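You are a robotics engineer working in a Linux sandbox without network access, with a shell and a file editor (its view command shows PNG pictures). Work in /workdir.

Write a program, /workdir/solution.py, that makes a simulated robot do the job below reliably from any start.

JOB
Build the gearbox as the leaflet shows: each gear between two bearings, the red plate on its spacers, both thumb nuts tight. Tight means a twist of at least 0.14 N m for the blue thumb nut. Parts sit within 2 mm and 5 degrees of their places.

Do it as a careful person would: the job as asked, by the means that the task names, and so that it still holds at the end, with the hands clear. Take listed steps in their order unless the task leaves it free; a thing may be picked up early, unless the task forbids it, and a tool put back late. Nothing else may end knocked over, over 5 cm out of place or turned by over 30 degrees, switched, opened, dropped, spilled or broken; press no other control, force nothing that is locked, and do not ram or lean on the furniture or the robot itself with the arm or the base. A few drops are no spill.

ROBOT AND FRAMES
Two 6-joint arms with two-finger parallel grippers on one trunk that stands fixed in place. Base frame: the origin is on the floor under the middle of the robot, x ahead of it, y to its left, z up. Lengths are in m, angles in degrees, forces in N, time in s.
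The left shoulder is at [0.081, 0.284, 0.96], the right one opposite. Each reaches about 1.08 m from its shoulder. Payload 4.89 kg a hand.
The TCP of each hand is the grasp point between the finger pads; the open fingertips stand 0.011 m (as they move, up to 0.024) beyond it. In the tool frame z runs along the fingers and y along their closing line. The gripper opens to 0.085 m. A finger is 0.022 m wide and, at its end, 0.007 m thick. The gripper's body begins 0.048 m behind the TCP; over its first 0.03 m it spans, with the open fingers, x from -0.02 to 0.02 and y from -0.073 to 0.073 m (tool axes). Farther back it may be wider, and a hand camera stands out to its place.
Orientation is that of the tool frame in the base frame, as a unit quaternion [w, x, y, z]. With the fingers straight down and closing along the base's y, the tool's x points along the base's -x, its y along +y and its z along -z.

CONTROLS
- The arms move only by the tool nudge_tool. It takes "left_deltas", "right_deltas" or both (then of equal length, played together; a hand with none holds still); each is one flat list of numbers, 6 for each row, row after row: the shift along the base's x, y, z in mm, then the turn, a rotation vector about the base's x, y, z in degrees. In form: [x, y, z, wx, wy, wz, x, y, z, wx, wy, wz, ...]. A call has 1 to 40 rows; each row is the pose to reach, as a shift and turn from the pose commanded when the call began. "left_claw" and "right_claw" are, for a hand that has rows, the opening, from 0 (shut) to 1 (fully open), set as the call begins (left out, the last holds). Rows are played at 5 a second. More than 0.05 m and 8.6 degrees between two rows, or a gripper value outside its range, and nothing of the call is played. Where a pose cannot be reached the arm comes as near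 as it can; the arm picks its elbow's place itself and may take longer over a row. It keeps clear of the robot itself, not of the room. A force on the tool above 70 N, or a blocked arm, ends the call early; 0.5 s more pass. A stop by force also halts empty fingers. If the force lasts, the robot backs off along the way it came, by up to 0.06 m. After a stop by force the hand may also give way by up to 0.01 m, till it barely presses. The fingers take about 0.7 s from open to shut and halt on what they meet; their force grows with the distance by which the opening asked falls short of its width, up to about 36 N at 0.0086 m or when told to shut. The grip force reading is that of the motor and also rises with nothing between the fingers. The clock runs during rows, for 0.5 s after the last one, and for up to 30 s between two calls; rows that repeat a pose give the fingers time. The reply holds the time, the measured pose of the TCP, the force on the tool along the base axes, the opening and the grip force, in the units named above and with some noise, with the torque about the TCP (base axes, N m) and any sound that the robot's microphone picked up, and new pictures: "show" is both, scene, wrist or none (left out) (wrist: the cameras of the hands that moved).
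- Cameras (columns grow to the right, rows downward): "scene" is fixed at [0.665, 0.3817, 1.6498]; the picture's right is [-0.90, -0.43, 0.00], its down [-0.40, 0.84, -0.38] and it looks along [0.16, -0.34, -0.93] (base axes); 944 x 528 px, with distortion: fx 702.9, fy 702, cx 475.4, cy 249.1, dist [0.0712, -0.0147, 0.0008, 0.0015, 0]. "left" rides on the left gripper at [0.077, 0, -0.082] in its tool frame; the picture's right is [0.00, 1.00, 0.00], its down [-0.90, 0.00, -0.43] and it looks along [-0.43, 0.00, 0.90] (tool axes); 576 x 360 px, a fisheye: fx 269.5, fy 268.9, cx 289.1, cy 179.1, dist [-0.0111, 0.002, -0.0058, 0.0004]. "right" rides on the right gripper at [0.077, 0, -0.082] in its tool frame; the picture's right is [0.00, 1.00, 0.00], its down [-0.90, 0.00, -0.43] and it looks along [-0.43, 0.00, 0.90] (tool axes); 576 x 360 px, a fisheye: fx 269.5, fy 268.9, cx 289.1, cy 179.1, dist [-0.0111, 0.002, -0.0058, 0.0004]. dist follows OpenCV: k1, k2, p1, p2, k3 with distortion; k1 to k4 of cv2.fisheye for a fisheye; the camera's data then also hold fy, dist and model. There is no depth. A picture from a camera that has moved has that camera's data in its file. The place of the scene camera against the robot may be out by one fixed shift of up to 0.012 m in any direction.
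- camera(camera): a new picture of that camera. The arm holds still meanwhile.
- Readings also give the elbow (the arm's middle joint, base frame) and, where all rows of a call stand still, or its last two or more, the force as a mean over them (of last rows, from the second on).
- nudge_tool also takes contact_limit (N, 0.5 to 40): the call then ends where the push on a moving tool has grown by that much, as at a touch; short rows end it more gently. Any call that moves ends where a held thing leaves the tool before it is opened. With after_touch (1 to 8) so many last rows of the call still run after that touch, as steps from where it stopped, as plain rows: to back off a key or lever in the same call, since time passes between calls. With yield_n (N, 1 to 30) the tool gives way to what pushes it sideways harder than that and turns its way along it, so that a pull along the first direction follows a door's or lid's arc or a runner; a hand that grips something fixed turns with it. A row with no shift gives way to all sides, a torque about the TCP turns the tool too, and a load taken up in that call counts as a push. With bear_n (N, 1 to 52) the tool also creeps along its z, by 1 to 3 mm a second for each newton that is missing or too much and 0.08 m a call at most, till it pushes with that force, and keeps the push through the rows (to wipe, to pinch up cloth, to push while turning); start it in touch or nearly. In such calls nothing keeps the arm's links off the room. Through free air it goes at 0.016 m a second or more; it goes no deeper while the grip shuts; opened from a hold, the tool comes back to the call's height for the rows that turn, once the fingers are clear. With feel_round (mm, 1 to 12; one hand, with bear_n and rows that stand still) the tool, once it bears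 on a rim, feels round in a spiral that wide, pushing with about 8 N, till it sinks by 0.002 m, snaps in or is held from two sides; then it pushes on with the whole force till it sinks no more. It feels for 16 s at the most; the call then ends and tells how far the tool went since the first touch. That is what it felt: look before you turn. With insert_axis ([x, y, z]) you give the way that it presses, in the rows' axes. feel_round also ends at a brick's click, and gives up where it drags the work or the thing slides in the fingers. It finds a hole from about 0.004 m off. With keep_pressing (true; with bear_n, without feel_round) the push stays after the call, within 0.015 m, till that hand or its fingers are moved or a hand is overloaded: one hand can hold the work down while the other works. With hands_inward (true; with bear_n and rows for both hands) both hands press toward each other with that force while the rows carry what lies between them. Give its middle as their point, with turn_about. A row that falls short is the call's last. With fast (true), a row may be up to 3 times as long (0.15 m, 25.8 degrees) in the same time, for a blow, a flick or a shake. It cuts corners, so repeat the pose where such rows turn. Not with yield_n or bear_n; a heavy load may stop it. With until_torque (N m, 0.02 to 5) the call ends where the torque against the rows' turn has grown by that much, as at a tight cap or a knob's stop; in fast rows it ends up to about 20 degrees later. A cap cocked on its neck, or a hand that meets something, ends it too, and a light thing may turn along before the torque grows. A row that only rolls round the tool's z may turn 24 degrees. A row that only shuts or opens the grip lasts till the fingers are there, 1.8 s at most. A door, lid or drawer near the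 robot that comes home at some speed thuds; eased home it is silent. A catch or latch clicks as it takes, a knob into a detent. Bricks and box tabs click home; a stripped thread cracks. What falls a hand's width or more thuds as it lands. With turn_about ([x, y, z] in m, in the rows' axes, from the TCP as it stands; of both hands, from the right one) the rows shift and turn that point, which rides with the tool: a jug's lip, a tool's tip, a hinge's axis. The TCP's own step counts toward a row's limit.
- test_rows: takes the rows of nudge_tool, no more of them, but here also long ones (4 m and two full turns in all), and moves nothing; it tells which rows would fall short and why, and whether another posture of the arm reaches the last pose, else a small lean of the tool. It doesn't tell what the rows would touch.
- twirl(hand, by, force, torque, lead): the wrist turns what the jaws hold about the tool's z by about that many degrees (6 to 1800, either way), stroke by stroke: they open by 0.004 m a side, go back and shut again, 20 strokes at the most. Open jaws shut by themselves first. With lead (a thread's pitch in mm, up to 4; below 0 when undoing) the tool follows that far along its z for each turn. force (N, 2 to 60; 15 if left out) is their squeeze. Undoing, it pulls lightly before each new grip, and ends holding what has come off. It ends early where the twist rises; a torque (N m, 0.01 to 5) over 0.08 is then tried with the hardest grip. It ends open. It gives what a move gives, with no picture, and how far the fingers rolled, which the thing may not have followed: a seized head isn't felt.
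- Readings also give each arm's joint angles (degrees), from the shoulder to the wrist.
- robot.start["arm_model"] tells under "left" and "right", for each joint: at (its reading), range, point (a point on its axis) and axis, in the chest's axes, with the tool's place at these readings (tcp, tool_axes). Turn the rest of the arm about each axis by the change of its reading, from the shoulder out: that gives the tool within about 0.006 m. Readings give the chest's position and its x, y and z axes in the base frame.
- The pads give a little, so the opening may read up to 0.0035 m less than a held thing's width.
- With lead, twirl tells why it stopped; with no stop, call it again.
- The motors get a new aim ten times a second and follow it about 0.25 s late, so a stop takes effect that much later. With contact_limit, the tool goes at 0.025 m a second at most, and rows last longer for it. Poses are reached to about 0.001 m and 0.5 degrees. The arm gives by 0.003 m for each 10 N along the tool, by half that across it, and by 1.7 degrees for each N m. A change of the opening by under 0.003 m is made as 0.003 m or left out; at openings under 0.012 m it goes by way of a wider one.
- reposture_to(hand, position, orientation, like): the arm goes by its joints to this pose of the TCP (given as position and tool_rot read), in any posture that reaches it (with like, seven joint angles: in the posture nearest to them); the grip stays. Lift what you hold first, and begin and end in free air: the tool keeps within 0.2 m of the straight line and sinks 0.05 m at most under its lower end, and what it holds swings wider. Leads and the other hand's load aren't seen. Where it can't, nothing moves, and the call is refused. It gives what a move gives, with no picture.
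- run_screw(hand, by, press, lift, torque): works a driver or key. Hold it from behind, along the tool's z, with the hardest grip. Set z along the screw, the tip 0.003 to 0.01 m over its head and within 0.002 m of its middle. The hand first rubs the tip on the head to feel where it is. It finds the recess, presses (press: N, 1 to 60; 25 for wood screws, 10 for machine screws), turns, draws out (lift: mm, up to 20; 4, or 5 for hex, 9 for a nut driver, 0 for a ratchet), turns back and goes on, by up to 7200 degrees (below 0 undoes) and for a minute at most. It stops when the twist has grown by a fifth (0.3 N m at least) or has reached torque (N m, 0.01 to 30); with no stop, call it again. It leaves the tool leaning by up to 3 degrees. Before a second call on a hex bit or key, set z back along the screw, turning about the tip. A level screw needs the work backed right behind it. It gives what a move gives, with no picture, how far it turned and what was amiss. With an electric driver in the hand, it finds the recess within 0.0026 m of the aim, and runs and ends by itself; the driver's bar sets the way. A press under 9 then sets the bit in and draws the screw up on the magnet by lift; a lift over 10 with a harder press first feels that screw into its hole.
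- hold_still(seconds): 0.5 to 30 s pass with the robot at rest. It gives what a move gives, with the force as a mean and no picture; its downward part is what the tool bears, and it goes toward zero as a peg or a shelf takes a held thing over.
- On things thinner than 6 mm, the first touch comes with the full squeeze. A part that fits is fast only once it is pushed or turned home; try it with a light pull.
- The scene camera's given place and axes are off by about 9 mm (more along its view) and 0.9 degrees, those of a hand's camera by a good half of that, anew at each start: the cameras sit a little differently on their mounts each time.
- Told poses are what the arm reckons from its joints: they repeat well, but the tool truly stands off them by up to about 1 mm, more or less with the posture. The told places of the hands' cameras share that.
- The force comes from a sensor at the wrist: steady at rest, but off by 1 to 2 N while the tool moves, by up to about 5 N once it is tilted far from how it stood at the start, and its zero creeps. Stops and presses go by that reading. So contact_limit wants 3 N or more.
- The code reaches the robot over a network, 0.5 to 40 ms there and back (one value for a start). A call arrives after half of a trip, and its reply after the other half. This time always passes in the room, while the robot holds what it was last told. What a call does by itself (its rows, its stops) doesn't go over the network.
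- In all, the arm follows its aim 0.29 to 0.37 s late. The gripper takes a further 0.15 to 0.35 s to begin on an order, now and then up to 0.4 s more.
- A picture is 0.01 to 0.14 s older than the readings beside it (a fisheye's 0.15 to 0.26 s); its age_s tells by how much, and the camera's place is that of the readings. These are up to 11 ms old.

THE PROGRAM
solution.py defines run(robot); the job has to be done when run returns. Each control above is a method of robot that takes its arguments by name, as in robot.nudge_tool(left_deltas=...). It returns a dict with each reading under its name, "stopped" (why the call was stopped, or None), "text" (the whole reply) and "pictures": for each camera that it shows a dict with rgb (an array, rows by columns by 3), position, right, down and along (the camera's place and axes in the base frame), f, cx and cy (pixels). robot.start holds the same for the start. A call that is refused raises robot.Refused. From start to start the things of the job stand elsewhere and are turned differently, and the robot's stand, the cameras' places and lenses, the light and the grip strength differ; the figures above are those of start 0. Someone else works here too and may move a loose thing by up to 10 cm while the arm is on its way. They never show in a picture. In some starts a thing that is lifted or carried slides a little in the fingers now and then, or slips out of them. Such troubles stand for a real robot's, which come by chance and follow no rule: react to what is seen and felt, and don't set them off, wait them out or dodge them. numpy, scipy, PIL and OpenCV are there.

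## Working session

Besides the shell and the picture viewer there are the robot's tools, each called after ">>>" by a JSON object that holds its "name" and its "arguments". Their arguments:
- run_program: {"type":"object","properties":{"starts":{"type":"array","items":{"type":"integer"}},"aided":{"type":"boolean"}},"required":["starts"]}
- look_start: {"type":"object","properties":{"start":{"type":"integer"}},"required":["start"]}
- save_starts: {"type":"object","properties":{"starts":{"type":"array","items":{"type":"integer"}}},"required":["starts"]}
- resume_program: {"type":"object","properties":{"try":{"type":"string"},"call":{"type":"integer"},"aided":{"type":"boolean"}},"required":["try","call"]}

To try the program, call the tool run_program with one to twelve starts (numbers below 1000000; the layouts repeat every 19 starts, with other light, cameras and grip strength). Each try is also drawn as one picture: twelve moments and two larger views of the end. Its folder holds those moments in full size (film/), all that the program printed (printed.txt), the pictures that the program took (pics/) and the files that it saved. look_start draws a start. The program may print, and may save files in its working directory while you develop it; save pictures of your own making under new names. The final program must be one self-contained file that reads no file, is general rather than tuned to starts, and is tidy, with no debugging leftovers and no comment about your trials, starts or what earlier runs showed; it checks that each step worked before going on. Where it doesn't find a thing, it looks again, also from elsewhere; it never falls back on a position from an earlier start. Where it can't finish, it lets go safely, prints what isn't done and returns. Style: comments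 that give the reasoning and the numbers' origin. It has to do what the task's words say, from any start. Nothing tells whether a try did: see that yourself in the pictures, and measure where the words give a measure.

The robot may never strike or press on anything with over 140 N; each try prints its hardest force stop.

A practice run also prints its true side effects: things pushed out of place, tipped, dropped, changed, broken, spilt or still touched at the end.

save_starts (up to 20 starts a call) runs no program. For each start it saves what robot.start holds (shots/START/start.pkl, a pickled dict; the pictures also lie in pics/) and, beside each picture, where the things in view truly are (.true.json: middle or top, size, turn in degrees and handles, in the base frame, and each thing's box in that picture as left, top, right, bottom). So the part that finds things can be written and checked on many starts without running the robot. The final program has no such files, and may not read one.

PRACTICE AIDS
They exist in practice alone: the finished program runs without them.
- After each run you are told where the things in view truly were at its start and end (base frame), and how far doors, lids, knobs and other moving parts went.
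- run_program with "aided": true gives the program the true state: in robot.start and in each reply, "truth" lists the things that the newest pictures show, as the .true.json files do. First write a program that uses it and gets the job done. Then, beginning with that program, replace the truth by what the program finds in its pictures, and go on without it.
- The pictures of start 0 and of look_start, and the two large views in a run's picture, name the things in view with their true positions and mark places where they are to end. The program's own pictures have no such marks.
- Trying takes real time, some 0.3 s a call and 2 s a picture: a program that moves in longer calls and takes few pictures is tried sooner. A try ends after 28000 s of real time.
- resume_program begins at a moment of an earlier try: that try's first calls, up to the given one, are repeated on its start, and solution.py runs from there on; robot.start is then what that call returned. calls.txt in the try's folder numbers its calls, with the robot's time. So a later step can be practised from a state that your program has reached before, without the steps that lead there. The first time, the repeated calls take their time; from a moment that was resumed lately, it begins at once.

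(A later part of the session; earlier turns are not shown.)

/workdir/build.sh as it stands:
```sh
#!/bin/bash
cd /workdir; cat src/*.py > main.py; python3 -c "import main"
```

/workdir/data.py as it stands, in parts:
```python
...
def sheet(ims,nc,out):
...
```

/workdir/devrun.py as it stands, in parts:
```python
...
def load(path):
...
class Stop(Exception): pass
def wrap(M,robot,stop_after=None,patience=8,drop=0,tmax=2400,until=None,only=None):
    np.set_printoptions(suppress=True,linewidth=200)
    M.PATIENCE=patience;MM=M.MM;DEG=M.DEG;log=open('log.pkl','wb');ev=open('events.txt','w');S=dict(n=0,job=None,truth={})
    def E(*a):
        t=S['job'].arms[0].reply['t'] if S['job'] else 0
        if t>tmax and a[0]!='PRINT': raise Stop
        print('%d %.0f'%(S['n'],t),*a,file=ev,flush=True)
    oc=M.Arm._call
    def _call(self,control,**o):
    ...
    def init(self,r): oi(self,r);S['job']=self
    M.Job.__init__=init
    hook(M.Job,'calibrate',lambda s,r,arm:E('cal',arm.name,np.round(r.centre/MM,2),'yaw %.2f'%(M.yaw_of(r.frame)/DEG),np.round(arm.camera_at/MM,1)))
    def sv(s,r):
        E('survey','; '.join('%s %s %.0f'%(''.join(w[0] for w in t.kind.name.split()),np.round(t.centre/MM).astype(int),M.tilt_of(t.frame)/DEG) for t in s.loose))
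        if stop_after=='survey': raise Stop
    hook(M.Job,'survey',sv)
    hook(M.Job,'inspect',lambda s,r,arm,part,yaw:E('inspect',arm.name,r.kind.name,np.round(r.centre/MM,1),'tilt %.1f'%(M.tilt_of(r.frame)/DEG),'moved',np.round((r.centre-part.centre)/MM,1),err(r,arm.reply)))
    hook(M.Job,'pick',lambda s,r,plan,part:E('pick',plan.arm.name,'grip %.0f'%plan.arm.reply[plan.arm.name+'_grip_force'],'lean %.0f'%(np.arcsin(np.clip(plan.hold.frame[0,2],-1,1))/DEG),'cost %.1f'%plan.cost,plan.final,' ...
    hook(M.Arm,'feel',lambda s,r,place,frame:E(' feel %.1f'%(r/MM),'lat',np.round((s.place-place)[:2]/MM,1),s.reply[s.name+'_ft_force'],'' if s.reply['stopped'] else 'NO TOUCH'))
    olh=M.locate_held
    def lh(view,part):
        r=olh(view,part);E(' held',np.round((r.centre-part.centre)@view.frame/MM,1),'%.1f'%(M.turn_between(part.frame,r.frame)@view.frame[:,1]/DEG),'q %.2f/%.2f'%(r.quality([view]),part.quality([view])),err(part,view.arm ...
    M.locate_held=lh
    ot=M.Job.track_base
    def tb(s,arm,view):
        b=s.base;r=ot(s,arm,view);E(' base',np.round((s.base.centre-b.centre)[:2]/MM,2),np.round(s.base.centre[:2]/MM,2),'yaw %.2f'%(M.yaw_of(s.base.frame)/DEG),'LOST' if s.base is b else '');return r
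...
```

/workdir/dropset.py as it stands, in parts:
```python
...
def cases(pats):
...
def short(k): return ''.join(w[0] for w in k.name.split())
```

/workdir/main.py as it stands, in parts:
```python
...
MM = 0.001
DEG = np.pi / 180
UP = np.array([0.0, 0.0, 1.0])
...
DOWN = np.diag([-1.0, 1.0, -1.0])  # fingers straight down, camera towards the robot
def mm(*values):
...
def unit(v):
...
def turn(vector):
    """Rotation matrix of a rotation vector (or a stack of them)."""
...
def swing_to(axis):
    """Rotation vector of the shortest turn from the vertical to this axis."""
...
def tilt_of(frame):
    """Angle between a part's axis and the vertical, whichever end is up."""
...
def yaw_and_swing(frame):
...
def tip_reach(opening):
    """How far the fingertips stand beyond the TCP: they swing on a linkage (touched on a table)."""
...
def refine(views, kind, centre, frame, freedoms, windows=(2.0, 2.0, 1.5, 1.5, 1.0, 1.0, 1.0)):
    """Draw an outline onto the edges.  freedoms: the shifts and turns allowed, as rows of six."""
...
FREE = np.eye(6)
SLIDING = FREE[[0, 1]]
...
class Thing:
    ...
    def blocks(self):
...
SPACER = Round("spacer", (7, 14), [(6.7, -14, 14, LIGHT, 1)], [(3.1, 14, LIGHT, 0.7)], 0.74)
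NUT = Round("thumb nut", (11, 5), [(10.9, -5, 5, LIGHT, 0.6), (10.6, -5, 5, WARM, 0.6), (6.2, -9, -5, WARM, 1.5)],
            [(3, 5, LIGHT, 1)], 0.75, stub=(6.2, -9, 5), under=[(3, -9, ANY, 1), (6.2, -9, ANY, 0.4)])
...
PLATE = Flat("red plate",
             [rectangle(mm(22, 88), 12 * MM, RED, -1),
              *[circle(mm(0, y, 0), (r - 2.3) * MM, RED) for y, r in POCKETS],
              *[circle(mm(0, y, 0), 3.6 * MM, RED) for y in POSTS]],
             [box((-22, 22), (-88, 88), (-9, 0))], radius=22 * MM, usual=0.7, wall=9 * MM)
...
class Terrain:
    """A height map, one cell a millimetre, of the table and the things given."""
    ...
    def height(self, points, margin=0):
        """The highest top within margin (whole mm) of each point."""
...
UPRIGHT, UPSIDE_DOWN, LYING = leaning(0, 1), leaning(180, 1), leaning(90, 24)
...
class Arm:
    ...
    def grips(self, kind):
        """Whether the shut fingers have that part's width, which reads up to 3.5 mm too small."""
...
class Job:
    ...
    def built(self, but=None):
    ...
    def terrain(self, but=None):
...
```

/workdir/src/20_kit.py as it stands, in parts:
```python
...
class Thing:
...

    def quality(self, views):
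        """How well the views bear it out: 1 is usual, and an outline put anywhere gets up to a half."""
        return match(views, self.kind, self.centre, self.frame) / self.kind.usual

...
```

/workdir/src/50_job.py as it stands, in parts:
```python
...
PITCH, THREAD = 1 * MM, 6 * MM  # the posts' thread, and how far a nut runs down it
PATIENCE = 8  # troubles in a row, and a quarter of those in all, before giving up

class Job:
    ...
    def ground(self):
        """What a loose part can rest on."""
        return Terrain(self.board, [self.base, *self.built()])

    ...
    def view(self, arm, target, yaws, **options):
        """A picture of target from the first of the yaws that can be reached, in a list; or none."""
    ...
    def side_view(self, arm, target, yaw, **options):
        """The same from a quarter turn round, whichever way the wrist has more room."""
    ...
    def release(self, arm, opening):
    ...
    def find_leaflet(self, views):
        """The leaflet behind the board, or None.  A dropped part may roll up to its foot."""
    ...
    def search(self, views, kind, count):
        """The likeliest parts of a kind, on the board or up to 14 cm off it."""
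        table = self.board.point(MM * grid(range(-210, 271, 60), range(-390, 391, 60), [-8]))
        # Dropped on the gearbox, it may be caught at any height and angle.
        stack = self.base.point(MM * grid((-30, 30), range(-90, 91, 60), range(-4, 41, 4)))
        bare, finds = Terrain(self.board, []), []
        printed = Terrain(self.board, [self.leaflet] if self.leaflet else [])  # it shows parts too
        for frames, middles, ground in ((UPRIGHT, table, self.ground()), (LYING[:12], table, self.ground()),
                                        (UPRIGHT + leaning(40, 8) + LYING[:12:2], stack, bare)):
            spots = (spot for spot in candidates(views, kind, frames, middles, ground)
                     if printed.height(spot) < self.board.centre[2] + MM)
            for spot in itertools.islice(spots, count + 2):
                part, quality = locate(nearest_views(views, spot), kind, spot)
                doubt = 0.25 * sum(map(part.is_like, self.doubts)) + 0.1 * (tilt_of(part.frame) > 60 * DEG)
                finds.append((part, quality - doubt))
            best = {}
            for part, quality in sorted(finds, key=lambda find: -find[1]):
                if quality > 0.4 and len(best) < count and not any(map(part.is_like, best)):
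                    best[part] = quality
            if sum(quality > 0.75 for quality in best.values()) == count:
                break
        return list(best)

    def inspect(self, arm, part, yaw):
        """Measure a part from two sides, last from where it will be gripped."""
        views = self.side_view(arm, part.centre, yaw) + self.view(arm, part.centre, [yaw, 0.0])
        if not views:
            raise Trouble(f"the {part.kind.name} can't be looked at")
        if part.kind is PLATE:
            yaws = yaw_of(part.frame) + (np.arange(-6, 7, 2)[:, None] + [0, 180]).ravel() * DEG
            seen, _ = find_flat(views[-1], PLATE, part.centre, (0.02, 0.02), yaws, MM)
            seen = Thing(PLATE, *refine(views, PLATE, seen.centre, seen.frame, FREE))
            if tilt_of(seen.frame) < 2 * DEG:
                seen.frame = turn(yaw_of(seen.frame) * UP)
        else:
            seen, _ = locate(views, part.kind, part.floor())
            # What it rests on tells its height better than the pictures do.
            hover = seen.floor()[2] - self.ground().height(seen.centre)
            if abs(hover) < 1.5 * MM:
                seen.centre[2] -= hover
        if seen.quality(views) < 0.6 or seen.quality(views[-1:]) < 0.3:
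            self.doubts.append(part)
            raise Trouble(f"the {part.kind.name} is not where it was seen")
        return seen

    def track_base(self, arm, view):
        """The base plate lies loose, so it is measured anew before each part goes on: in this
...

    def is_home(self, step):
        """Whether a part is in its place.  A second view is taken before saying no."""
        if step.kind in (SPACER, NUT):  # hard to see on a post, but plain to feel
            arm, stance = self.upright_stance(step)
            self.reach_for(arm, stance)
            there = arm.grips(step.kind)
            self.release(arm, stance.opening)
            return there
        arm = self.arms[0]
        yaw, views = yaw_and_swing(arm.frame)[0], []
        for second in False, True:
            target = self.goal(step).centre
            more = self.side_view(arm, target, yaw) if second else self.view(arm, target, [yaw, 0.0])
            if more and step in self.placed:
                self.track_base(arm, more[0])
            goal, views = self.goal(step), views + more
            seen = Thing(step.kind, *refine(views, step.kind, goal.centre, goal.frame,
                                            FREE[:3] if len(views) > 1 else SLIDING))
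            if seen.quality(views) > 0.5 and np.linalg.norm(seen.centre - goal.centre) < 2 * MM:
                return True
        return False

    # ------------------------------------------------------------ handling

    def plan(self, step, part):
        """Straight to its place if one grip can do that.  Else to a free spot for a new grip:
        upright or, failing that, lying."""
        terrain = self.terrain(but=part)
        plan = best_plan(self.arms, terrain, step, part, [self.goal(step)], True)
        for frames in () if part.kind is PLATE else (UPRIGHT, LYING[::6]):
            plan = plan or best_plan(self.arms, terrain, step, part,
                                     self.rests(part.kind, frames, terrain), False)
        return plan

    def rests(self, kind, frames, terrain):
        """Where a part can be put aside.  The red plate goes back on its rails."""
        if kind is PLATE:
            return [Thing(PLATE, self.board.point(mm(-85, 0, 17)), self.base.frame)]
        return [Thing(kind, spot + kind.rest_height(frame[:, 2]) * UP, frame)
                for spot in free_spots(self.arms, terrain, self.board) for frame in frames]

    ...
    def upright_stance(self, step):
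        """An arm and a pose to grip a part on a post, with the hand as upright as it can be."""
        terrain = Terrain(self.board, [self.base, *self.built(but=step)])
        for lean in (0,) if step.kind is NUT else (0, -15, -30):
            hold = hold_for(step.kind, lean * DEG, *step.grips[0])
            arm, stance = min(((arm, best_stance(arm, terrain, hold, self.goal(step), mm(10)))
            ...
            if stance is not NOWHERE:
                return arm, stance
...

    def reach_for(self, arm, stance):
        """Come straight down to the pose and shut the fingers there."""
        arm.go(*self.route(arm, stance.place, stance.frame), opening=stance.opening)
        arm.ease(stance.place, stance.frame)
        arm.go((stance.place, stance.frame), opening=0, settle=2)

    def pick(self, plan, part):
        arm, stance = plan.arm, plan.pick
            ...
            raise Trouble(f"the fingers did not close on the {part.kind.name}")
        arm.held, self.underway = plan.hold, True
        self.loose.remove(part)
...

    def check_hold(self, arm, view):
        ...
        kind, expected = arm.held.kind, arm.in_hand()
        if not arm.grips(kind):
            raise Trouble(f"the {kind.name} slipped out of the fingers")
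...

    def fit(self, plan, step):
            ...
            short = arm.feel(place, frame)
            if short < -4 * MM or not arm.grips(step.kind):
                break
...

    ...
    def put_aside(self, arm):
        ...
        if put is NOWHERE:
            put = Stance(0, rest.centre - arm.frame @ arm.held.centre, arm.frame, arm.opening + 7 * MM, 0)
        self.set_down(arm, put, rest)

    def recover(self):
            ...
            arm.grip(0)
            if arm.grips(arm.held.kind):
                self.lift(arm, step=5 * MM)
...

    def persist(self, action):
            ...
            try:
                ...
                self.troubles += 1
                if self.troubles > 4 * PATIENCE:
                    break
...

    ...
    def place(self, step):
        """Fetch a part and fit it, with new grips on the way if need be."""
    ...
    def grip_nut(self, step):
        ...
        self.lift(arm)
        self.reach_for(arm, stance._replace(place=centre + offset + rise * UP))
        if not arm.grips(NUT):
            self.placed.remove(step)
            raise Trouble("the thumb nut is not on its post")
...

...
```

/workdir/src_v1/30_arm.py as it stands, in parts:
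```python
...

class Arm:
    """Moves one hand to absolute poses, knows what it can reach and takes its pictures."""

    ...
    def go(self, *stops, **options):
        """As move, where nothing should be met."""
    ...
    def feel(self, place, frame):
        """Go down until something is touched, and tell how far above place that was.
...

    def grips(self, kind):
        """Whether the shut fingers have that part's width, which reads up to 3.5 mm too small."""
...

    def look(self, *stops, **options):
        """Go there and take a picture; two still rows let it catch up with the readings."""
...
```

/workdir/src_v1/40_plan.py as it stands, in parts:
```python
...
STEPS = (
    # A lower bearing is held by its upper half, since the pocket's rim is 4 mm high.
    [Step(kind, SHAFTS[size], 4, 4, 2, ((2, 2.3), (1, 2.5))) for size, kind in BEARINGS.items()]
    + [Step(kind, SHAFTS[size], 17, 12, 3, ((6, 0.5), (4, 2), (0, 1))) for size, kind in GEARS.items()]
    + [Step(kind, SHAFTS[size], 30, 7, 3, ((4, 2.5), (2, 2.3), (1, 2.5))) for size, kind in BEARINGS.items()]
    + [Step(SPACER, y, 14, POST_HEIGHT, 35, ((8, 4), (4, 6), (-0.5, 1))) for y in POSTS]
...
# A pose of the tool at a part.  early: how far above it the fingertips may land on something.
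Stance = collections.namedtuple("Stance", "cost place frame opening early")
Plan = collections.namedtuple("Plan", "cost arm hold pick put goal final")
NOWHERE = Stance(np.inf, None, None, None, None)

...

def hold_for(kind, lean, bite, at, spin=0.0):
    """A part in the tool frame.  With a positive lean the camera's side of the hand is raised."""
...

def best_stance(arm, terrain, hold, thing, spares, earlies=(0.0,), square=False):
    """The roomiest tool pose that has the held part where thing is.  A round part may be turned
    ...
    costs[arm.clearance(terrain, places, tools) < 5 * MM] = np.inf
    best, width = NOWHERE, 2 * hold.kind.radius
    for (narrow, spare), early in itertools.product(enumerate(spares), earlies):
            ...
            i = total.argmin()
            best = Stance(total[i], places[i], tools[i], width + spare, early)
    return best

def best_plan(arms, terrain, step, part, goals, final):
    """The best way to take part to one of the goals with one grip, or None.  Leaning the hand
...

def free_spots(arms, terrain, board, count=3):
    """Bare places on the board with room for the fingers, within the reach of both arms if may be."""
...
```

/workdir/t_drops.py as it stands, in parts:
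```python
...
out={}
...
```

View /workdir/v/pics.png

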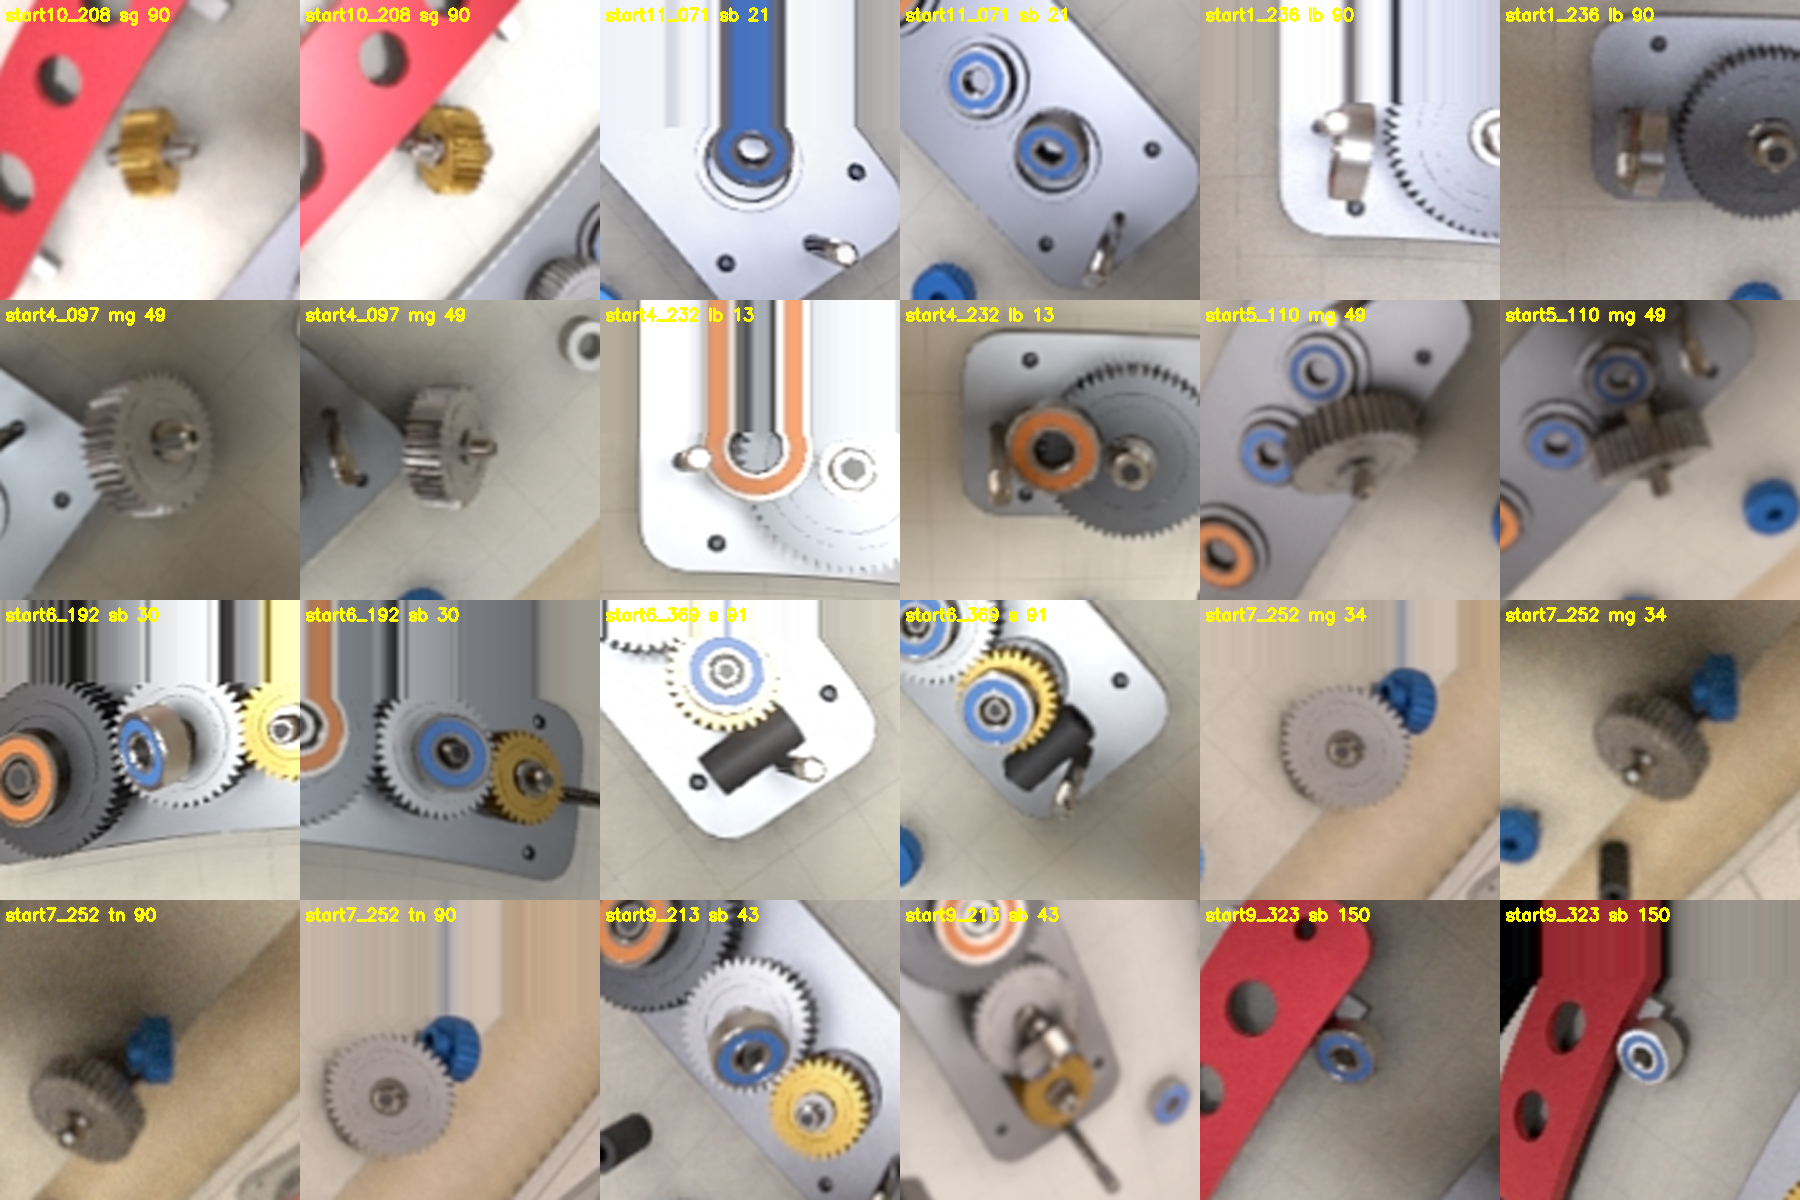

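```bash
cd /workdir && export OMP_NUM_THREADS=1 OPENBLAS_NUM_THREADS=1 && python3 - <<'EOF'
p='src/40_plan.py';s=open(p).read()
old=s[s.index('def hold_for('):s.index('def best_stance(')]
s=s.replace(old,'''def hold_for(kind, lean, bite, at, aside=0, spin=0):
    """A part in the tool frame, aside mm off the pads' middle.  With a positive lean (degrees) the
    camera's side of the hand is raised."""
    frame = (turn(spin * DEG * UP) @ DOWN @ turn([0, lean * DEG, 0])).T
    return Thing(kind, tip_reach(2 * kind.radius) * UP + mm(aside, 0, -bite) - at * MM * frame[:, 2], frame)


def firm_holds(step):
    """Holds that are fit for putting the part in, with their costs.  Leaning the hand about its
    closing line gains reach and lets it set a lying part upright."""
    return [(abs(lean) / 8 + rank, hold_for(step.kind, lean, *grip, spin=spin))
            for lean in range(-30, 91, 5) for rank, grip in enumerate(step.grips)
            for spin in ((-90, 90) if step.kind is PLATE else (0,))]


def awkward_holds(kind):
    """Holds that only serve to fetch a part out of a corner or to turn it over: from any side,
    also by an end of it and with a corner of the pads."""
    end = kind.half / MM - 2
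    return [(abs(aside) / 4 + (at != 0) + (bite < 5), hold_for(kind, lean, bite, at, aside))
            for lean in range(-165, 181, 15) if abs(lean) <= 90 or not kind.either_way
            for bite, at, aside in itertools.product((5, 2.5), (0, end, -end), (0, 7, -7))]


''')
old=s[s.index('def best_plan('):s.index('def free_spots(')]
s=s.replace(old,'''def best_plan(arms, terrain, holds, part, goals, final):
    """The best way to take part to one of the goals with one of the holds, or None."""
    best, least = None, np.inf
    for cost, hold in sorted(holds, key=lambda pair: pair[0]):
        for arm, cost in zip(arms, (cost, cost + 0.3)):  # changing arms takes time
            pick = best_stance(arm, terrain, hold, part, mm(12, 6)) if cost < least else NOWHERE
            for goal in goals if cost + pick.cost < least else []:
                put = best_stance(arm, terrain, hold, goal, mm(7), mm(0, 1.5) if final else mm(0, 2, 5), final)
                if cost + pick.cost + put.cost < least:
                    least = cost + pick.cost + put.cost
                    best = Plan(least, arm, hold, pick, put, goal, final)
    return best


''')
open(p,'w').write(s)
p='src/50_job.py';s=open(p).read()
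old=s[s.index('        plan = best_plan(self.arms, terrain, step, part, [self.goal(step)], True)'):s.index('    def rests(')]
s=s.replace(old,'''        plan = best_plan(self.arms, terrain, firm_holds(step), part, [self.goal(step)], True)
        if plan or part.kind is PLATE:
            return plan
        for holds, frames in itertools.product((firm_holds(step), awkward_holds(part.kind)), (UPRIGHT, LYING[::6])):
            plan = plan or best_plan(self.arms, terrain, holds, part, self.rests(part.kind, frames, terrain), False)
        return plan

''')
s=s.replace("hold_for(step.kind, lean * DEG, *step.grips[0])","hold_for(step.kind, lean, *step.grips[0])")
open(p,'w').write(s)
EOF
./build.sh; cat > t_rescue.py <<'EOF'
# plans for true poses of dropped parts
from dropset import *
TR=pickle.load(open('drops_true.pkl','rb'))
for name,D,j,t,k,others in cases(sys.argv[1:] or ['*']):
    key=(name,t['name'],tuple(t['centre']))
    if key not in TR: continue
    p=Thing(k,*TR[key]);rel=(p.centre-j.base.centre)@j.base.frame/MM
    if t['tilt']<3 and not(abs(rel[0])<45 and abs(rel[1])<100): continue
    j.leaflet=j.find_leaflet([view(r) for r in D['survey']])
    j.loose=others+[p];st=[s for s in STEPS if s.kind is k and s not in j.placed][0];t0=time.time();pl=j.plan(st,p)
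    line='%-16s %-3s %-16s tilt %3d '%(name,short(k),np.round(rel).astype(int),t['tilt'])
    if pl:
        line+='cost %.1f %s hold %s ax %s pick tilt %.0f cl %.0f open %.0f put tilt %.0f early %.0f goal %.0f'%(pl.cost,pl.final,np.round((pl.hold.centre-tip_reach(2*k.radius)*UP)/MM,1),np.round(pl.hold.frame[:,2],1),tilt_of(pl.pick.frame)/DEG,np.arcsin(pl.pick.frame[2,1])/DEG,(pl.pick.opening-2*k.radius)/MM,tilt_of(pl.put.frame)/DEG,pl.put.early/MM,tilt_of(pl.goal.frame)/DEG)
    else: line+='NONE'
    print(line,'%.0fs'%(time.time()-t0),flush=True)
EOF
time python3 t_rescue.py
```

```text
013_start3_073   mg  [ 12 119   8]    tilt  34 cost 6.4 True hold [-0.3  0.  -5.6] ax [ 0.6  0.  -0.8] pick tilt 11 cl 11 open 12 put tilt 35 early 0 goal 0 0s
022_start6_070   sb  [ 7 13  4]       tilt   0 NONE 5s
022_start6_070   sb  [ 9 46  4]       tilt   0 cost 1.4 True hold [0.  0.  1.5] ax [ 0.  0. -1.] pick tilt 0 cl 0 open 12 put tilt 0 early 0 goal 0 0s
022_start6_070   lb  [  4 -33   4]    tilt   0 NONE 6s
022_start6_091   sb  [ 3 46  4]       tilt   0 cost 1.4 True hold [0.  0.  1.5] ax [ 0.  0. -1.] pick tilt 0 cl 0 open 12 put tilt 0 early 0 goal 0 0s
022_start9_098   lg  [  28 -221    7] tilt  26 cost 0.3 True hold [ 0.   0.  -5.5] ax [ 0.  0. -1.] pick tilt 26 cl 0 open 12 put tilt 0 early 0 goal 0 0s
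024_start19_124  sg  [101 147   4]    tilt  46 cost 10.7 True hold [-1.7  0.  -3. ] ax [ 0.9  0.  -0.5] pick tilt 16 cl -7 open 12 put tilt 60 early 2 goal 0 0s
024_start20_087  mg  [144 199   0]    tilt  35 cost 3.6 True hold [0. 0. 1.] ax [ 0.  0. -1.] pick tilt 35 cl -17 open 12 put tilt 0 early 0 goal 0 0s
024_start28_058  sb  [-21  40   6]    tilt  15 cost 1.2 True hold [0.  0.  1.5] ax [ 0.  0. -1.] pick tilt 15 cl 0 open 12 put tilt 0 early 0 goal 0 0s
024_start6_160   sb  [-30  87   2]    tilt  41 cost 2.4 True hold [ 0.   0.  -1.5] ax [ 0.  0. -1.] pick tilt 41 cl 0 open 12 put tilt 0 early 0 goal 0 0s
026_start10_086  sb  [-18  93   0]    tilt  33 cost 2.7 True hold [0.  0.  1.5] ax [ 0.  0. -1.] pick tilt 33 cl -0 open 12 put tilt 0 early 0 goal 0 0s
026_start10_152  sg  [-13 160   5]    tilt  90 cost 9.3 True hold [-1.6  0.  -2.9] ax [ 0.8  0.  -0.6] pick tilt 35 cl 0 open 12 put tilt 55 early 2 goal 0 0s
026_start10_180  sg  [-22 141   5]    tilt  46 cost 3.5 True hold [ 0.1  0.  -5.5] ax [-0.3  0.  -1. ] pick tilt 31 cl 0 open 12 put tilt 15 early 0 goal 0 0s
026_start10_208  sg  [-83  11   6]    tilt  90 cost 12.4 True hold [-0.9  0.   0.4] ax [ 0.9  0.  -0.4] pick tilt 27 cl -10 open 12 put tilt 65 early 2 goal 0 1s
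026_start11_071  sb  [-4 44  8]       tilt  21 NONE 4s
026_start12_075  sb  [-18  85   4]    tilt   0 cost 1.3 True hold [0.  0.  0.3] ax [ 0.  0. -1.] pick tilt 0 cl 0 open 12 put tilt 0 early 2 goal 0 0s
026_start12_348  tn  [75 63 -3]       tilt 180 cost 5.3 False hold [-9.6  0.  -1. ] ax [-0.9  0.   0.5] pick tilt 60 cl -0 open 12 put tilt 30 early 2 goal 90 4s
026_start1_114   mg  [63 21  8]       tilt 146 cost 1.2 True hold [ 0.  0. -2.] ax [ 0.  0. -1.] pick tilt 34 cl 0 open 12 put tilt 0 early 0 goal 0 0s
026_start1_168   lg  [ 93 -44   7]    tilt 154 cost 4.3 True hold [ 0.2  0.  -5.5] ax [-0.4  0.  -0.9] pick tilt 13 cl 13 open 12 put tilt 25 early 0 goal 0 0s
026_start1_236   lb  [  8 -69  15]    tilt  90 cost 6.6 True hold [ 1.1  0.  -1.7] ax [-0.4  0.  -0.9] pick tilt 65 cl 0 open 12 put tilt 25 early 0 goal 0 0s
026_start3_138   sg  [15 98  8]       tilt   0 cost 1.6 True hold [ 0.   0.  -5.5] ax [ 0.  0. -1.] pick tilt 0 cl 0 open 12 put tilt 0 early 0 goal 0 0s
026_start4_097   mg  [34 96  9]       tilt  49 cost 2.4 True hold [ 0.1  0.  -5.5] ax [-0.2  0.  -1. ] pick tilt 39 cl -8 open 12 put tilt 10 early 0 goal 0 0s
026_start4_191   lg  [  79 -104    8] tilt 154 cost 4.0 True hold [ 0.2  0.  -5.6] ax [-0.5  0.  -0.9] pick tilt 4 cl 0 open 12 put tilt 30 early 0 goal 0 0s
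026_start4_232   lb  [ -4 -59  23]    tilt  13 cost 3.4 True hold [0.  0.  1.5] ax [ 0.  0. -1.] pick tilt 13 cl 0 open 12 put tilt 0 early 0 goal 0 0s
026_start5_110   mg  [21 37 19]       tilt  49 cost 6.5 True hold [-0.3  0.  -5.6] ax [ 0.6  0.  -0.8] pick tilt 11 cl -8 open 12 put tilt 40 early 0 goal 0 0s
026_start6_072   sb  [-36  85   0]    tilt  32 cost 1.3 True hold [0.  0.  1.5] ax [ 0.  0. -1.] pick tilt 32 cl 0 open 12 put tilt 0 early 0 goal 0 0s
026_start6_192   sb  [ 0 13 33]       tilt  30 cost 2.4 True hold [ 0.   0.  -1.5] ax [ 0.  0. -1.] pick tilt 30 cl 0 open 12 put tilt 0 early 0 goal 0 0s
026_start6_369   s   [ 6 67  7]       tilt  91 NONE 4s
026_start6_395   s   [12 64  7]       tilt  90 NONE 4s
026_start7_047   lb  [-13 -58   5]    tilt  11 cost 1.9 True hold [0.  0.  0.3] ax [ 0.  0. -1.] pick tilt 11 cl 11 open 12 put tilt 0 early 2 goal 0 0s
026_start7_072   lb  [-24 -80   3]    tilt   0 cost 1.0 True hold [0.  0.  0.3] ax [ 0.  0. -1.] pick tilt 0 cl 0 open 12 put tilt 0 early 2 goal 0 0s
026_start7_164   mg  [69 19  8]       tilt 146 cost 4.0 True hold [ 0.3  0.  -2. ] ax [-0.2  0.  -1. ] pick tilt 27 cl 21 open 12 put tilt 10 early 0 goal 0 0s
026_start7_252   mg  [99 27  7]       tilt  34 cost 0.6 True hold [ 0.   0.  -5.5] ax [ 0.  0. -1.] pick tilt 34 cl 0 open 12 put tilt 0 early 0 goal 0 0s
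026_start7_252   tn  [103  57   4]    tilt  90 cost 7.5 False hold [ 0.   0.  -2.5] ax [ 0.9  0.  -0.5] pick tilt 31 cl -10 open 12 put tilt 60 early 5 goal 0 2s
026_start8_140   mg  [28 93  8]       tilt   0 cost 0.5 True hold [ 0.   0.  -5.5] ax [ 0.  0. -1.] pick tilt 0 cl 0 open 12 put tilt 0 early 0 goal 0 0s
026_start8_181   sg  [ 16 179   5]    tilt  90 cost 6.6 True hold [0.5 0.  0.9] ax [-0.5  0.  -0.9] pick tilt 60 cl 0 open 12 put tilt 30 early 0 goal 0 0s
026_start8_310   s   [-70 -86  -2]    tilt  90 cost 14.1 True hold [-0.9  0.   1. ] ax [ 0.9  0.  -0.5] pick tilt 30 cl 0 open 12 put tilt 60 early 0 goal 0 1s
026_start9_088   sg  [ 10 174   6]    tilt  46 cost 1.9 True hold [ 0.   0.  -5.5] ax [ 0.  0. -1.] pick tilt 46 cl -0 open 12 put tilt 0 early 0 goal 0 0s
026_start9_116   sg  [ 24 127   7]    tilt  90 cost 12.9 True hold [-1.9  0.  -3.3] ax [ 0.9  0.  -0.3] pick tilt 22 cl 10 open 12 put tilt 70 early 2 goal 0 0s
026_start9_213   sb  [-1 20 33]       tilt  43 cost 1.7 True hold [ 0.   0.  -1.5] ax [ 0.  0. -1.] pick tilt 43 cl -0 open 12 put tilt 0 early 0 goal 0 0s
026_start9_323   sb  [-87  52   1]    tilt 150 NONE 8s
real	1m14.129s
user	1m12.808s
sys	0m1.135s
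```

```bash
cd /workdir && export OMP_NUM_THREADS=1 OPENBLAS_NUM_THREADS=1 && cat > t_dbg.py <<'EOF'
from dropset import *
TR=pickle.load(open('drops_true.pkl','rb'));ims=[]
for name,D,j,t,k,others in cases(sys.argv[1:]):
    p=Thing(k,*TR[(name,t['name'],tuple(t['centre']))]);j.loose=others+[p];T=j.terrain(but=p)
    print(name,np.round(p.centre/MM),np.round(p.frame[:,2],2),[(short(o.kind),np.round((o.centre-p.centre)/MM)) for o in others+j.built() if np.linalg.norm(o.centre-p.centre)<.06])
    c=np.int32((p.centre[:2]-T.ORIGIN)/MM);H=T.heights[c[0]-50:c[0]+50,c[1]-50:c[1]+50]
    im=cv2.applyColorMap(np.uint8(np.clip((H-p.centre[2])/MM*4+128,0,255)),cv2.COLORMAP_JET)[...,::-1];im=cv2.resize(im,(500,500),interpolation=cv2.INTER_NEAREST).copy()
    for b in p.blocks():
        q=((b[:,:2]-T.ORIGIN)/MM-c+50.5)[:,::-1]*5;cv2.polylines(im,[cv2.convexHull(np.int32(q))],True,(0,0,0),1)
    ims.append(im)
    n=0
    for cost,h in awkward_holds(k):
        for arm in j.arms:
            s=best_stance(arm,T,h,p,mm(12,6));n+=s.cost<np.inf
    print('picks',n)
sheet(ims,4,'v/pics.png')
EOF
python3 t_dbg.py 026_start11_071 026_start6_369 026_start6_395 026_start9_323
```

```text
026_start11_071 [871.  94. 763.] [0.33 0.15 0.93] [('sb', array([  3., -31.,  -4.])), ('sb', array([ 4.,  2., -4.]))]
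picks 0
026_start6_369 [832. -33. 764.] [ 1.   -0.02  0.02] [('sb', array([ -6., -54.,  -3.])), ('sb', array([ -6., -21.,  -3.])), ('mg', array([ -6., -54.,  10.])), ('sg', array([ -6., -21.,  10.])), ('sb', array([ -6., -54.,  23.])), ('sb', array([ -6., -21.,  23.]))]
picks 0
026_start6_395 [839. -36. 763.] [-0.97  0.24  0.  ] [('sb', array([-13., -51.,  -3.])), ('sb', array([-13., -18.,  -3.])), ('mg', array([-13., -51.,  10.])), ('sg', array([-13., -18.,  10.])), ('sb', array([-13., -51.,  23.])), ('sb', array([-13., -18.,  23.]))]
picks 0
026_start9_323 [738.   2. 757.] [ 0.14 -0.48  0.87] []
picks 0
```

View /workdir/v/pics.png

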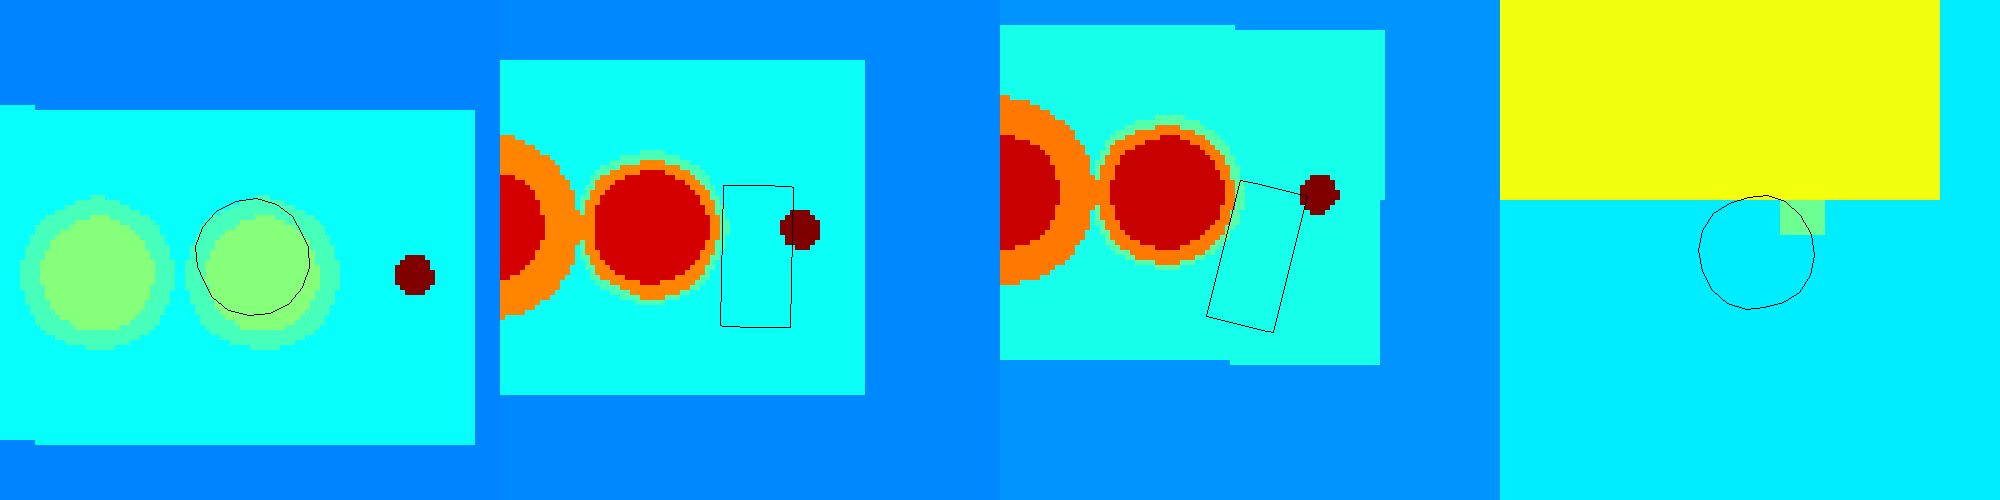

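```bash
cd /workdir && export OMP_NUM_THREADS=1 OPENBLAS_NUM_THREADS=1 && python3 - <<'EOF'
p='src/40_plan.py';s=open(p).read()
s=s.replace("(0, end, -end), (0, 7, -7))]","(0, end, -end), (0, 5, -5, 8.5, -8.5))]")
open(p,'w').write(s)
p='src/20_kit.py';s=open(p).read()
s=s.replace('''    def quality(self, views):''','''    def squared(self):
        """The same round part, turned to stand or lie level, whichever is nearer."""
        swing = swing_to(self.frame[:, 2])
        quarters = round(np.linalg.norm(swing) / (np.pi / 2))
        return Thing(self.kind, self.centre, turn(unit(swing) * quarters * np.pi / 2))

    def quality(self, views):''')
open(p,'w').write(s)
p='src/50_job.py';s=open(p).read()
old=s[s.index('    def plan(self, step, part):'):s.index('    def rests(')]
s=s.replace(old,'''    def plan(self, step, part):
        """Straight to its place if one grip can do that.  Else to a free spot for a new grip:
        upright or, failing that, lying.  At worst the fingers disregard how it leans."""
        terrain, firm = self.terrain(but=part), firm_holds(step)
        plan = best_plan(self.arms, terrain, firm, part, [self.goal(step)], True)
        if plan or part.kind is PLATE:
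            return plan
        awkward = awkward_holds(part.kind)
        for (holds, thing), frames in itertools.product(
                ((firm, part), (awkward, part), (awkward, part.squared())), (UPRIGHT, LYING[::6])):
            plan = plan or best_plan(self.arms, terrain, holds, thing, self.rests(part.kind, frames, terrain), False)
        return plan

''')
open(p,'w').write(s)
EOF
./build.sh; python3 t_rescue.py 026_start6_369 026_start6_395 026_start9_323 026_start12_348
```

```text
026_start12_348  tn  [75 63 -3]       tilt 180 cost 3.8 False hold [-7.6  0.  -1. ] ax [-0.9  0.   0.5] pick tilt 60 cl -0 open 12 put tilt 30 early 0 goal 90 6s
026_start6_369   s   [ 6 67  7]       tilt  91 NONE 9s
026_start6_395   s   [12 64  7]       tilt  90 cost 6.3 False hold [20.5  0.  -5. ] ax [-1.  0. -0.] pick tilt 0 cl 0 open 12 put tilt 0 early 0 goal 90 5s
026_start9_323   sb  [-87  52   1]    tilt 150 cost 5.3 False hold [ 4.5  0.  -0.6] ax [ 0.3  0.  -1. ] pick tilt 15 cl 0 open 12 put tilt 15 early 2 goal 0 15s
```

```bash
cd /workdir && export OMP_NUM_THREADS=1 OPENBLAS_NUM_THREADS=1 && python3 - <<'EOF'
def edit(p,*pairs):
    s=open(p).read()
    for a,b in pairs:
        if isinstance(a,tuple): a=s[s.index(a[0]):s.index(a[1])]
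        assert s.count(a)==1,(p,a,s.count(a))
        s=s.replace(a,b)
    open(p,'w').write(s)
edit('src/30_arm.py',
(('    def grips(self, kind):','    def look('),'''    def grips(self, hold):
        """Whether the shut fingers have the width of that hold, which reads up to 3.5 mm too small."""
        return -4.5 * MM < self.opening - width_of(hold) < 2 * MM

'''),
('''class Arm:
''','''def width_of(hold):
    """How far apart the pads are on a part, given in the tool frame: across it or on its ends."""
    return 2 * (hold.kind.half if abs(hold.frame[1, 2]) > 0.9 else hold.kind.radius)


class Arm:
'''))
edit('src/40_plan.py',
(('def awkward_holds(','def best_stance('),'''def awkward_holds(kind):
    """Holds that only serve to fetch a part out of a corner or to turn it over: from any side, near
    an end of it, with a corner of the pads, or on both its ends if no shaft stands out."""
    end, holds = kind.half / MM - 2, []
    for bite, aside in itertools.product((5, 2.5), (0, 5, -5, 8.5, -8.5)):
        cost = abs(aside) / 4 + (bite < 5)
        holds += [(cost + (at != 0), hold_for(kind, lean, bite, at, aside)) for at in (0, end, -end)
                  for lean in (range(-90, 91, 15) if kind.either_way else range(-165, 181, 15))]
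        if len(kind.cylinders) == 1:
            centre = tip_reach(2 * kind.half) * UP + mm(aside, 0, -bite)
            holds.append((cost, Thing(kind, centre, turn([np.pi / 2, 0, 0]))))
    return holds


'''),
('best, width = NOWHERE, 2 * hold.kind.radius','best, width = NOWHERE, width_of(hold)'),
('Stance = collections.namedtuple("Stance", "cost place frame opening early")','Stance = collections.namedtuple("Stance", "cost hold place frame opening early")'),
('"cost arm hold pick put goal final"','"cost arm pick put goal final"'),
('NOWHERE = Stance(np.inf, None, None, None, None)','NOWHERE = Stance(np.inf, None, None, None, None, None)'),
('Stance(total[i], places[i]','Stance(total[i], hold, places[i]'),
('Plan(least, arm, hold, pick','Plan(least, arm, pick'))
edit('src/50_job.py',
('''        """What a loose part can rest on."""
        return Terrain(self.board, [self.base, *self.built()])''','''        """What a loose part can rest on."""
        return Terrain(self.board, [self.base, *self.built(), *(part for part in self.loose if part.kind is PLATE)])'''),
('''                doubt = 0.25 * sum(map(part.is_like, self.doubts)) + 0.1 * (tilt_of(part.frame) > 60 * DEG)
                finds.append((part, quality - doubt))
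''','''                doubt = 0.25 * sum(map(part.is_like, self.doubts)) + 0.1 * (tilt_of(part.frame) > 60 * DEG)
                finds += [(part, quality - doubt)] * int(quality > 0.4)
'''),
("if quality > 0.4 and len(best) < count and","if len(best) < count and"),
('''        if seen.quality(views) < 0.6 or seen.quality(views[-1:]) < 0.3:
''','''        # A part on its edge fits poorly.  If it turns up at the same place again, the fingers decide.
        enough = 0.42 if any(map(part.is_like, self.doubts)) else 0.6
        if seen.quality(views) < enough or seen.quality(views[-1:]) < 0.3:
'''),
(('    def is_home(self, step):','    # ------------------------------------------------------------ handling'),'''    def is_home(self, step):
        """Whether a part is in its place.  One view will do for a part that was felt to go home;
        a dropped one has to be seen from two sides, level and at its height."""
        if step.kind in (SPACER, NUT):
            return self.is_on_post(step)
        arm, felt = self.arms[0], step in self.placed
        yaw, views = yaw_and_swing(arm.frame)[0], []
        for second in False, True:
            target = self.goal(step).centre
            more = self.side_view(arm, target, yaw) if second else self.view(arm, target, [yaw, 0.0])
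            if more and felt:
                self.track_base(arm, more[0])
            goal, views = self.goal(step), views + more
            seen = Thing(step.kind, *refine(views, step.kind, goal.centre, goal.frame,
                                            FREE if len(views) > 1 else SLIDING))
            if ((felt or second) and seen.quality(views) > (0.45 if felt else 0.62)
                    and np.linalg.norm(seen.centre - goal.centre) < 2.5 * MM and tilt_of(seen.frame) < 8 * DEG):
                return True
        return False

    def is_on_post(self, step):
        """A spacer or nut is hard to see on its post, but plain to feel."""
        arm, stance = self.upright_stance(step)
        try:
            return self.reach_for(arm, stance)
        except Trouble:  # it lies beside the post
            return False
        finally:
            self.release(arm, stance.opening)

'''),
('''        """Come straight down to the pose and shut the fingers there."""''','''        """Come straight down to the pose and shut the fingers.  Tells whether the part is in them."""'''),
('''        arm.go((stance.place, stance.frame), opening=0, settle=2)
''','''        arm.go((stance.place, stance.frame), opening=0, settle=2)
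        return arm.grips(stance.hold)
'''),
('''        self.reach_for(arm, stance)
        if not arm.grips(part.kind):
''','''        if not self.reach_for(arm, stance):
'''),
('arm.held, self.underway = plan.hold, True','arm.held, self.underway = stance.hold, True'),
('if not arm.grips(kind):','if not arm.grips(arm.held):'),
('or not arm.grips(step.kind):','or not arm.grips(arm.held):'),
('if arm.grips(arm.held.kind):','if arm.grips(arm.held):'),
('Stance(0, rest.centre - arm.frame','Stance(0, arm.held, rest.centre - arm.frame'),
('''        self.reach_for(arm, stance._replace(place=centre + offset + rise * UP))
        if not arm.grips(NUT):
''','''        if not self.reach_for(arm, stance._replace(place=centre + offset + rise * UP)):
'''),
('PATIENCE = 8  # troubles in a row, and a quarter of those in all, before giving up','PATIENCE = 12  # tries at one step before giving up; three times as many troubles in the whole job'),
('4 * PATIENCE','3 * PATIENCE'))
edit('devrun.py',('plan.hold.frame','plan.pick.hold.frame'),('patience=8','patience=12'))
s=open('t_rescue.py').read().replace('pl.hold','pl.pick.hold').replace('2*k.radius','width_of(pl.pick.hold)');open('t_rescue.py','w').write(s)
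EOF
cat > ed.py <<'EOF'
def edit(p,*pairs):
    s=open(p).read()
    for a,b in pairs:
        if isinstance(a,tuple): a=s[s.index(a[0]):s.index(a[1])]
        assert s.count(a)==1,(p,a,s.count(a))
        s=s.replace(a,b)
    open(p,'w').write(s)
EOF
./build.sh; grep -n "grips(" src/*.py; python3 t_rescue.py 026_start6_369 026_start6_395 026_start9_323 026_start12_348; python3 t_drops.py 026_start1_236 026_start4_232 026_start5_110 026_start6_192 026_start6_369 026_start6_395 026_start9_213 026_start9_323 026_start10_208 026_start7_252 026_start7_164 026_start1_168 026_start4_097
```

```text
src/30_arm.py:146:    def grips(self, hold):
src/50_job.py:325:        return arm.grips(stance.hold)
src/50_job.py:340:        if not arm.grips(arm.held):
src/50_job.py:363:            if short < -4 * MM or not arm.grips(arm.held):
src/50_job.py:389:            if arm.grips(arm.held):
026_start12_348  tn  [75 63 -3]       tilt 180 cost 3.8 False hold [-7.6  0.  -1. ] ax [-0.9  0.   0.5] pick tilt 60 cl -0 open 12 put tilt 30 early 0 goal 90 6s
026_start6_369   s   [ 6 67  7]       tilt  91 cost 3.4 False hold [ 8.5  0.  -5. ] ax [ 0. -1.  0.] pick tilt 1 cl -1 open 12 put tilt 40 early 0 goal 90 5s
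026_start6_395   s   [12 64  7]       tilt  90 cost 6.3 False hold [20.5  0.  -5. ] ax [-1.  0. -0.] pick tilt 0 cl 0 open 12 put tilt 0 early 0 goal 90 6s
026_start9_323   sb  [-87  52   1]    tilt 150 cost 5.3 False hold [ 4.5  0.  -0.6] ax [ 0.3  0.  -1. ] pick tilt 15 cl 0 open 12 put tilt 15 early 2 goal 0 14s
026_start10_208  sg  [-83  12   6]    tilt  90      q 0.73 err 1.0 dtilt   0 listed false 0.34 plan 12.4 True 20s
026_start1_168   lg  [ 91 -45   8]    tilt 154      q 0.79 err 2.2 dtilt   0 listed false 0.31 plan 4.3 True 4s
026_start1_168   tn  [ 81 -25   1]    tilt   0      q 0.56 err 2.7 dtilt  58 listed false 0.45 plan NONE 35s
026_start1_236   lb  [  7 -69  14]    tilt  90 BASE q 0.51 err 1.2 dtilt   0 listed false 0.32 plan 6.6 True 16s
026_start4_097   mg  [35 95 10]       tilt  49 BASE q 0.91 err 1.6 dtilt   1 listed false 0.51 plan 3.0 True 4s
026_start4_232   lb  [ -4 -61  24]    tilt  13 BASE q 0.97 err 2.2 dtilt  -1 listed false 0.31 plan 3.4 True 3s
026_start5_110   mg  [21 36 17]       tilt  49 BASE q 0.65 err 1.5 dtilt  -1 listed false 0.62 plan 6.6 True 35s
026_start6_192   sb  [ 0 12 33]       tilt  30 BASE q 0.55 err 0.7 dtilt   1 listed false 0.31 plan 2.4 True 16s
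026_start6_369   s   [ 6 67  7]       tilt  91 BASE q 0.61 err 0.4 dtilt   0 listed false 0.51 plan 3.4 False 17s
026_start6_395   s   [13 64  7]       tilt  90 BASE q 0.54 err 0.2 dtilt   0 LOST   false 0.66 plan 6.3 False 17s
026_start7_164   mg  [69 19  7]       tilt 146      q 1.01 err 0.9 dtilt   0 listed false 0.47 plan 4.2 True 4s
026_start7_164   tn  [91 42  1]       tilt   0      q 0.70 err 0.5 dtilt   0 listed false 0.53 plan 3.9 True 29s
026_start7_252   mg  [100  26   7]    tilt  34      q 1.01 err 1.3 dtilt   1 listed false 0.58 plan 0.6 True 5s
026_start7_252   tn  [104  56   3]    tilt  90      q 0.69 err 1.8 dtilt   0 listed false 0.65 plan 7.5 False 34s
026_start9_213   sb  [-1 20 33]       tilt  43 BASE q 0.53 err 0.7 dtilt   0 listed false 0.41 plan 1.7 True 15s
026_start9_323   sb  [-87  52   1]    tilt 150      q 0.83 err 0.5 dtilt  -1 listed false 0.46 plan 4.2 False 32s
```

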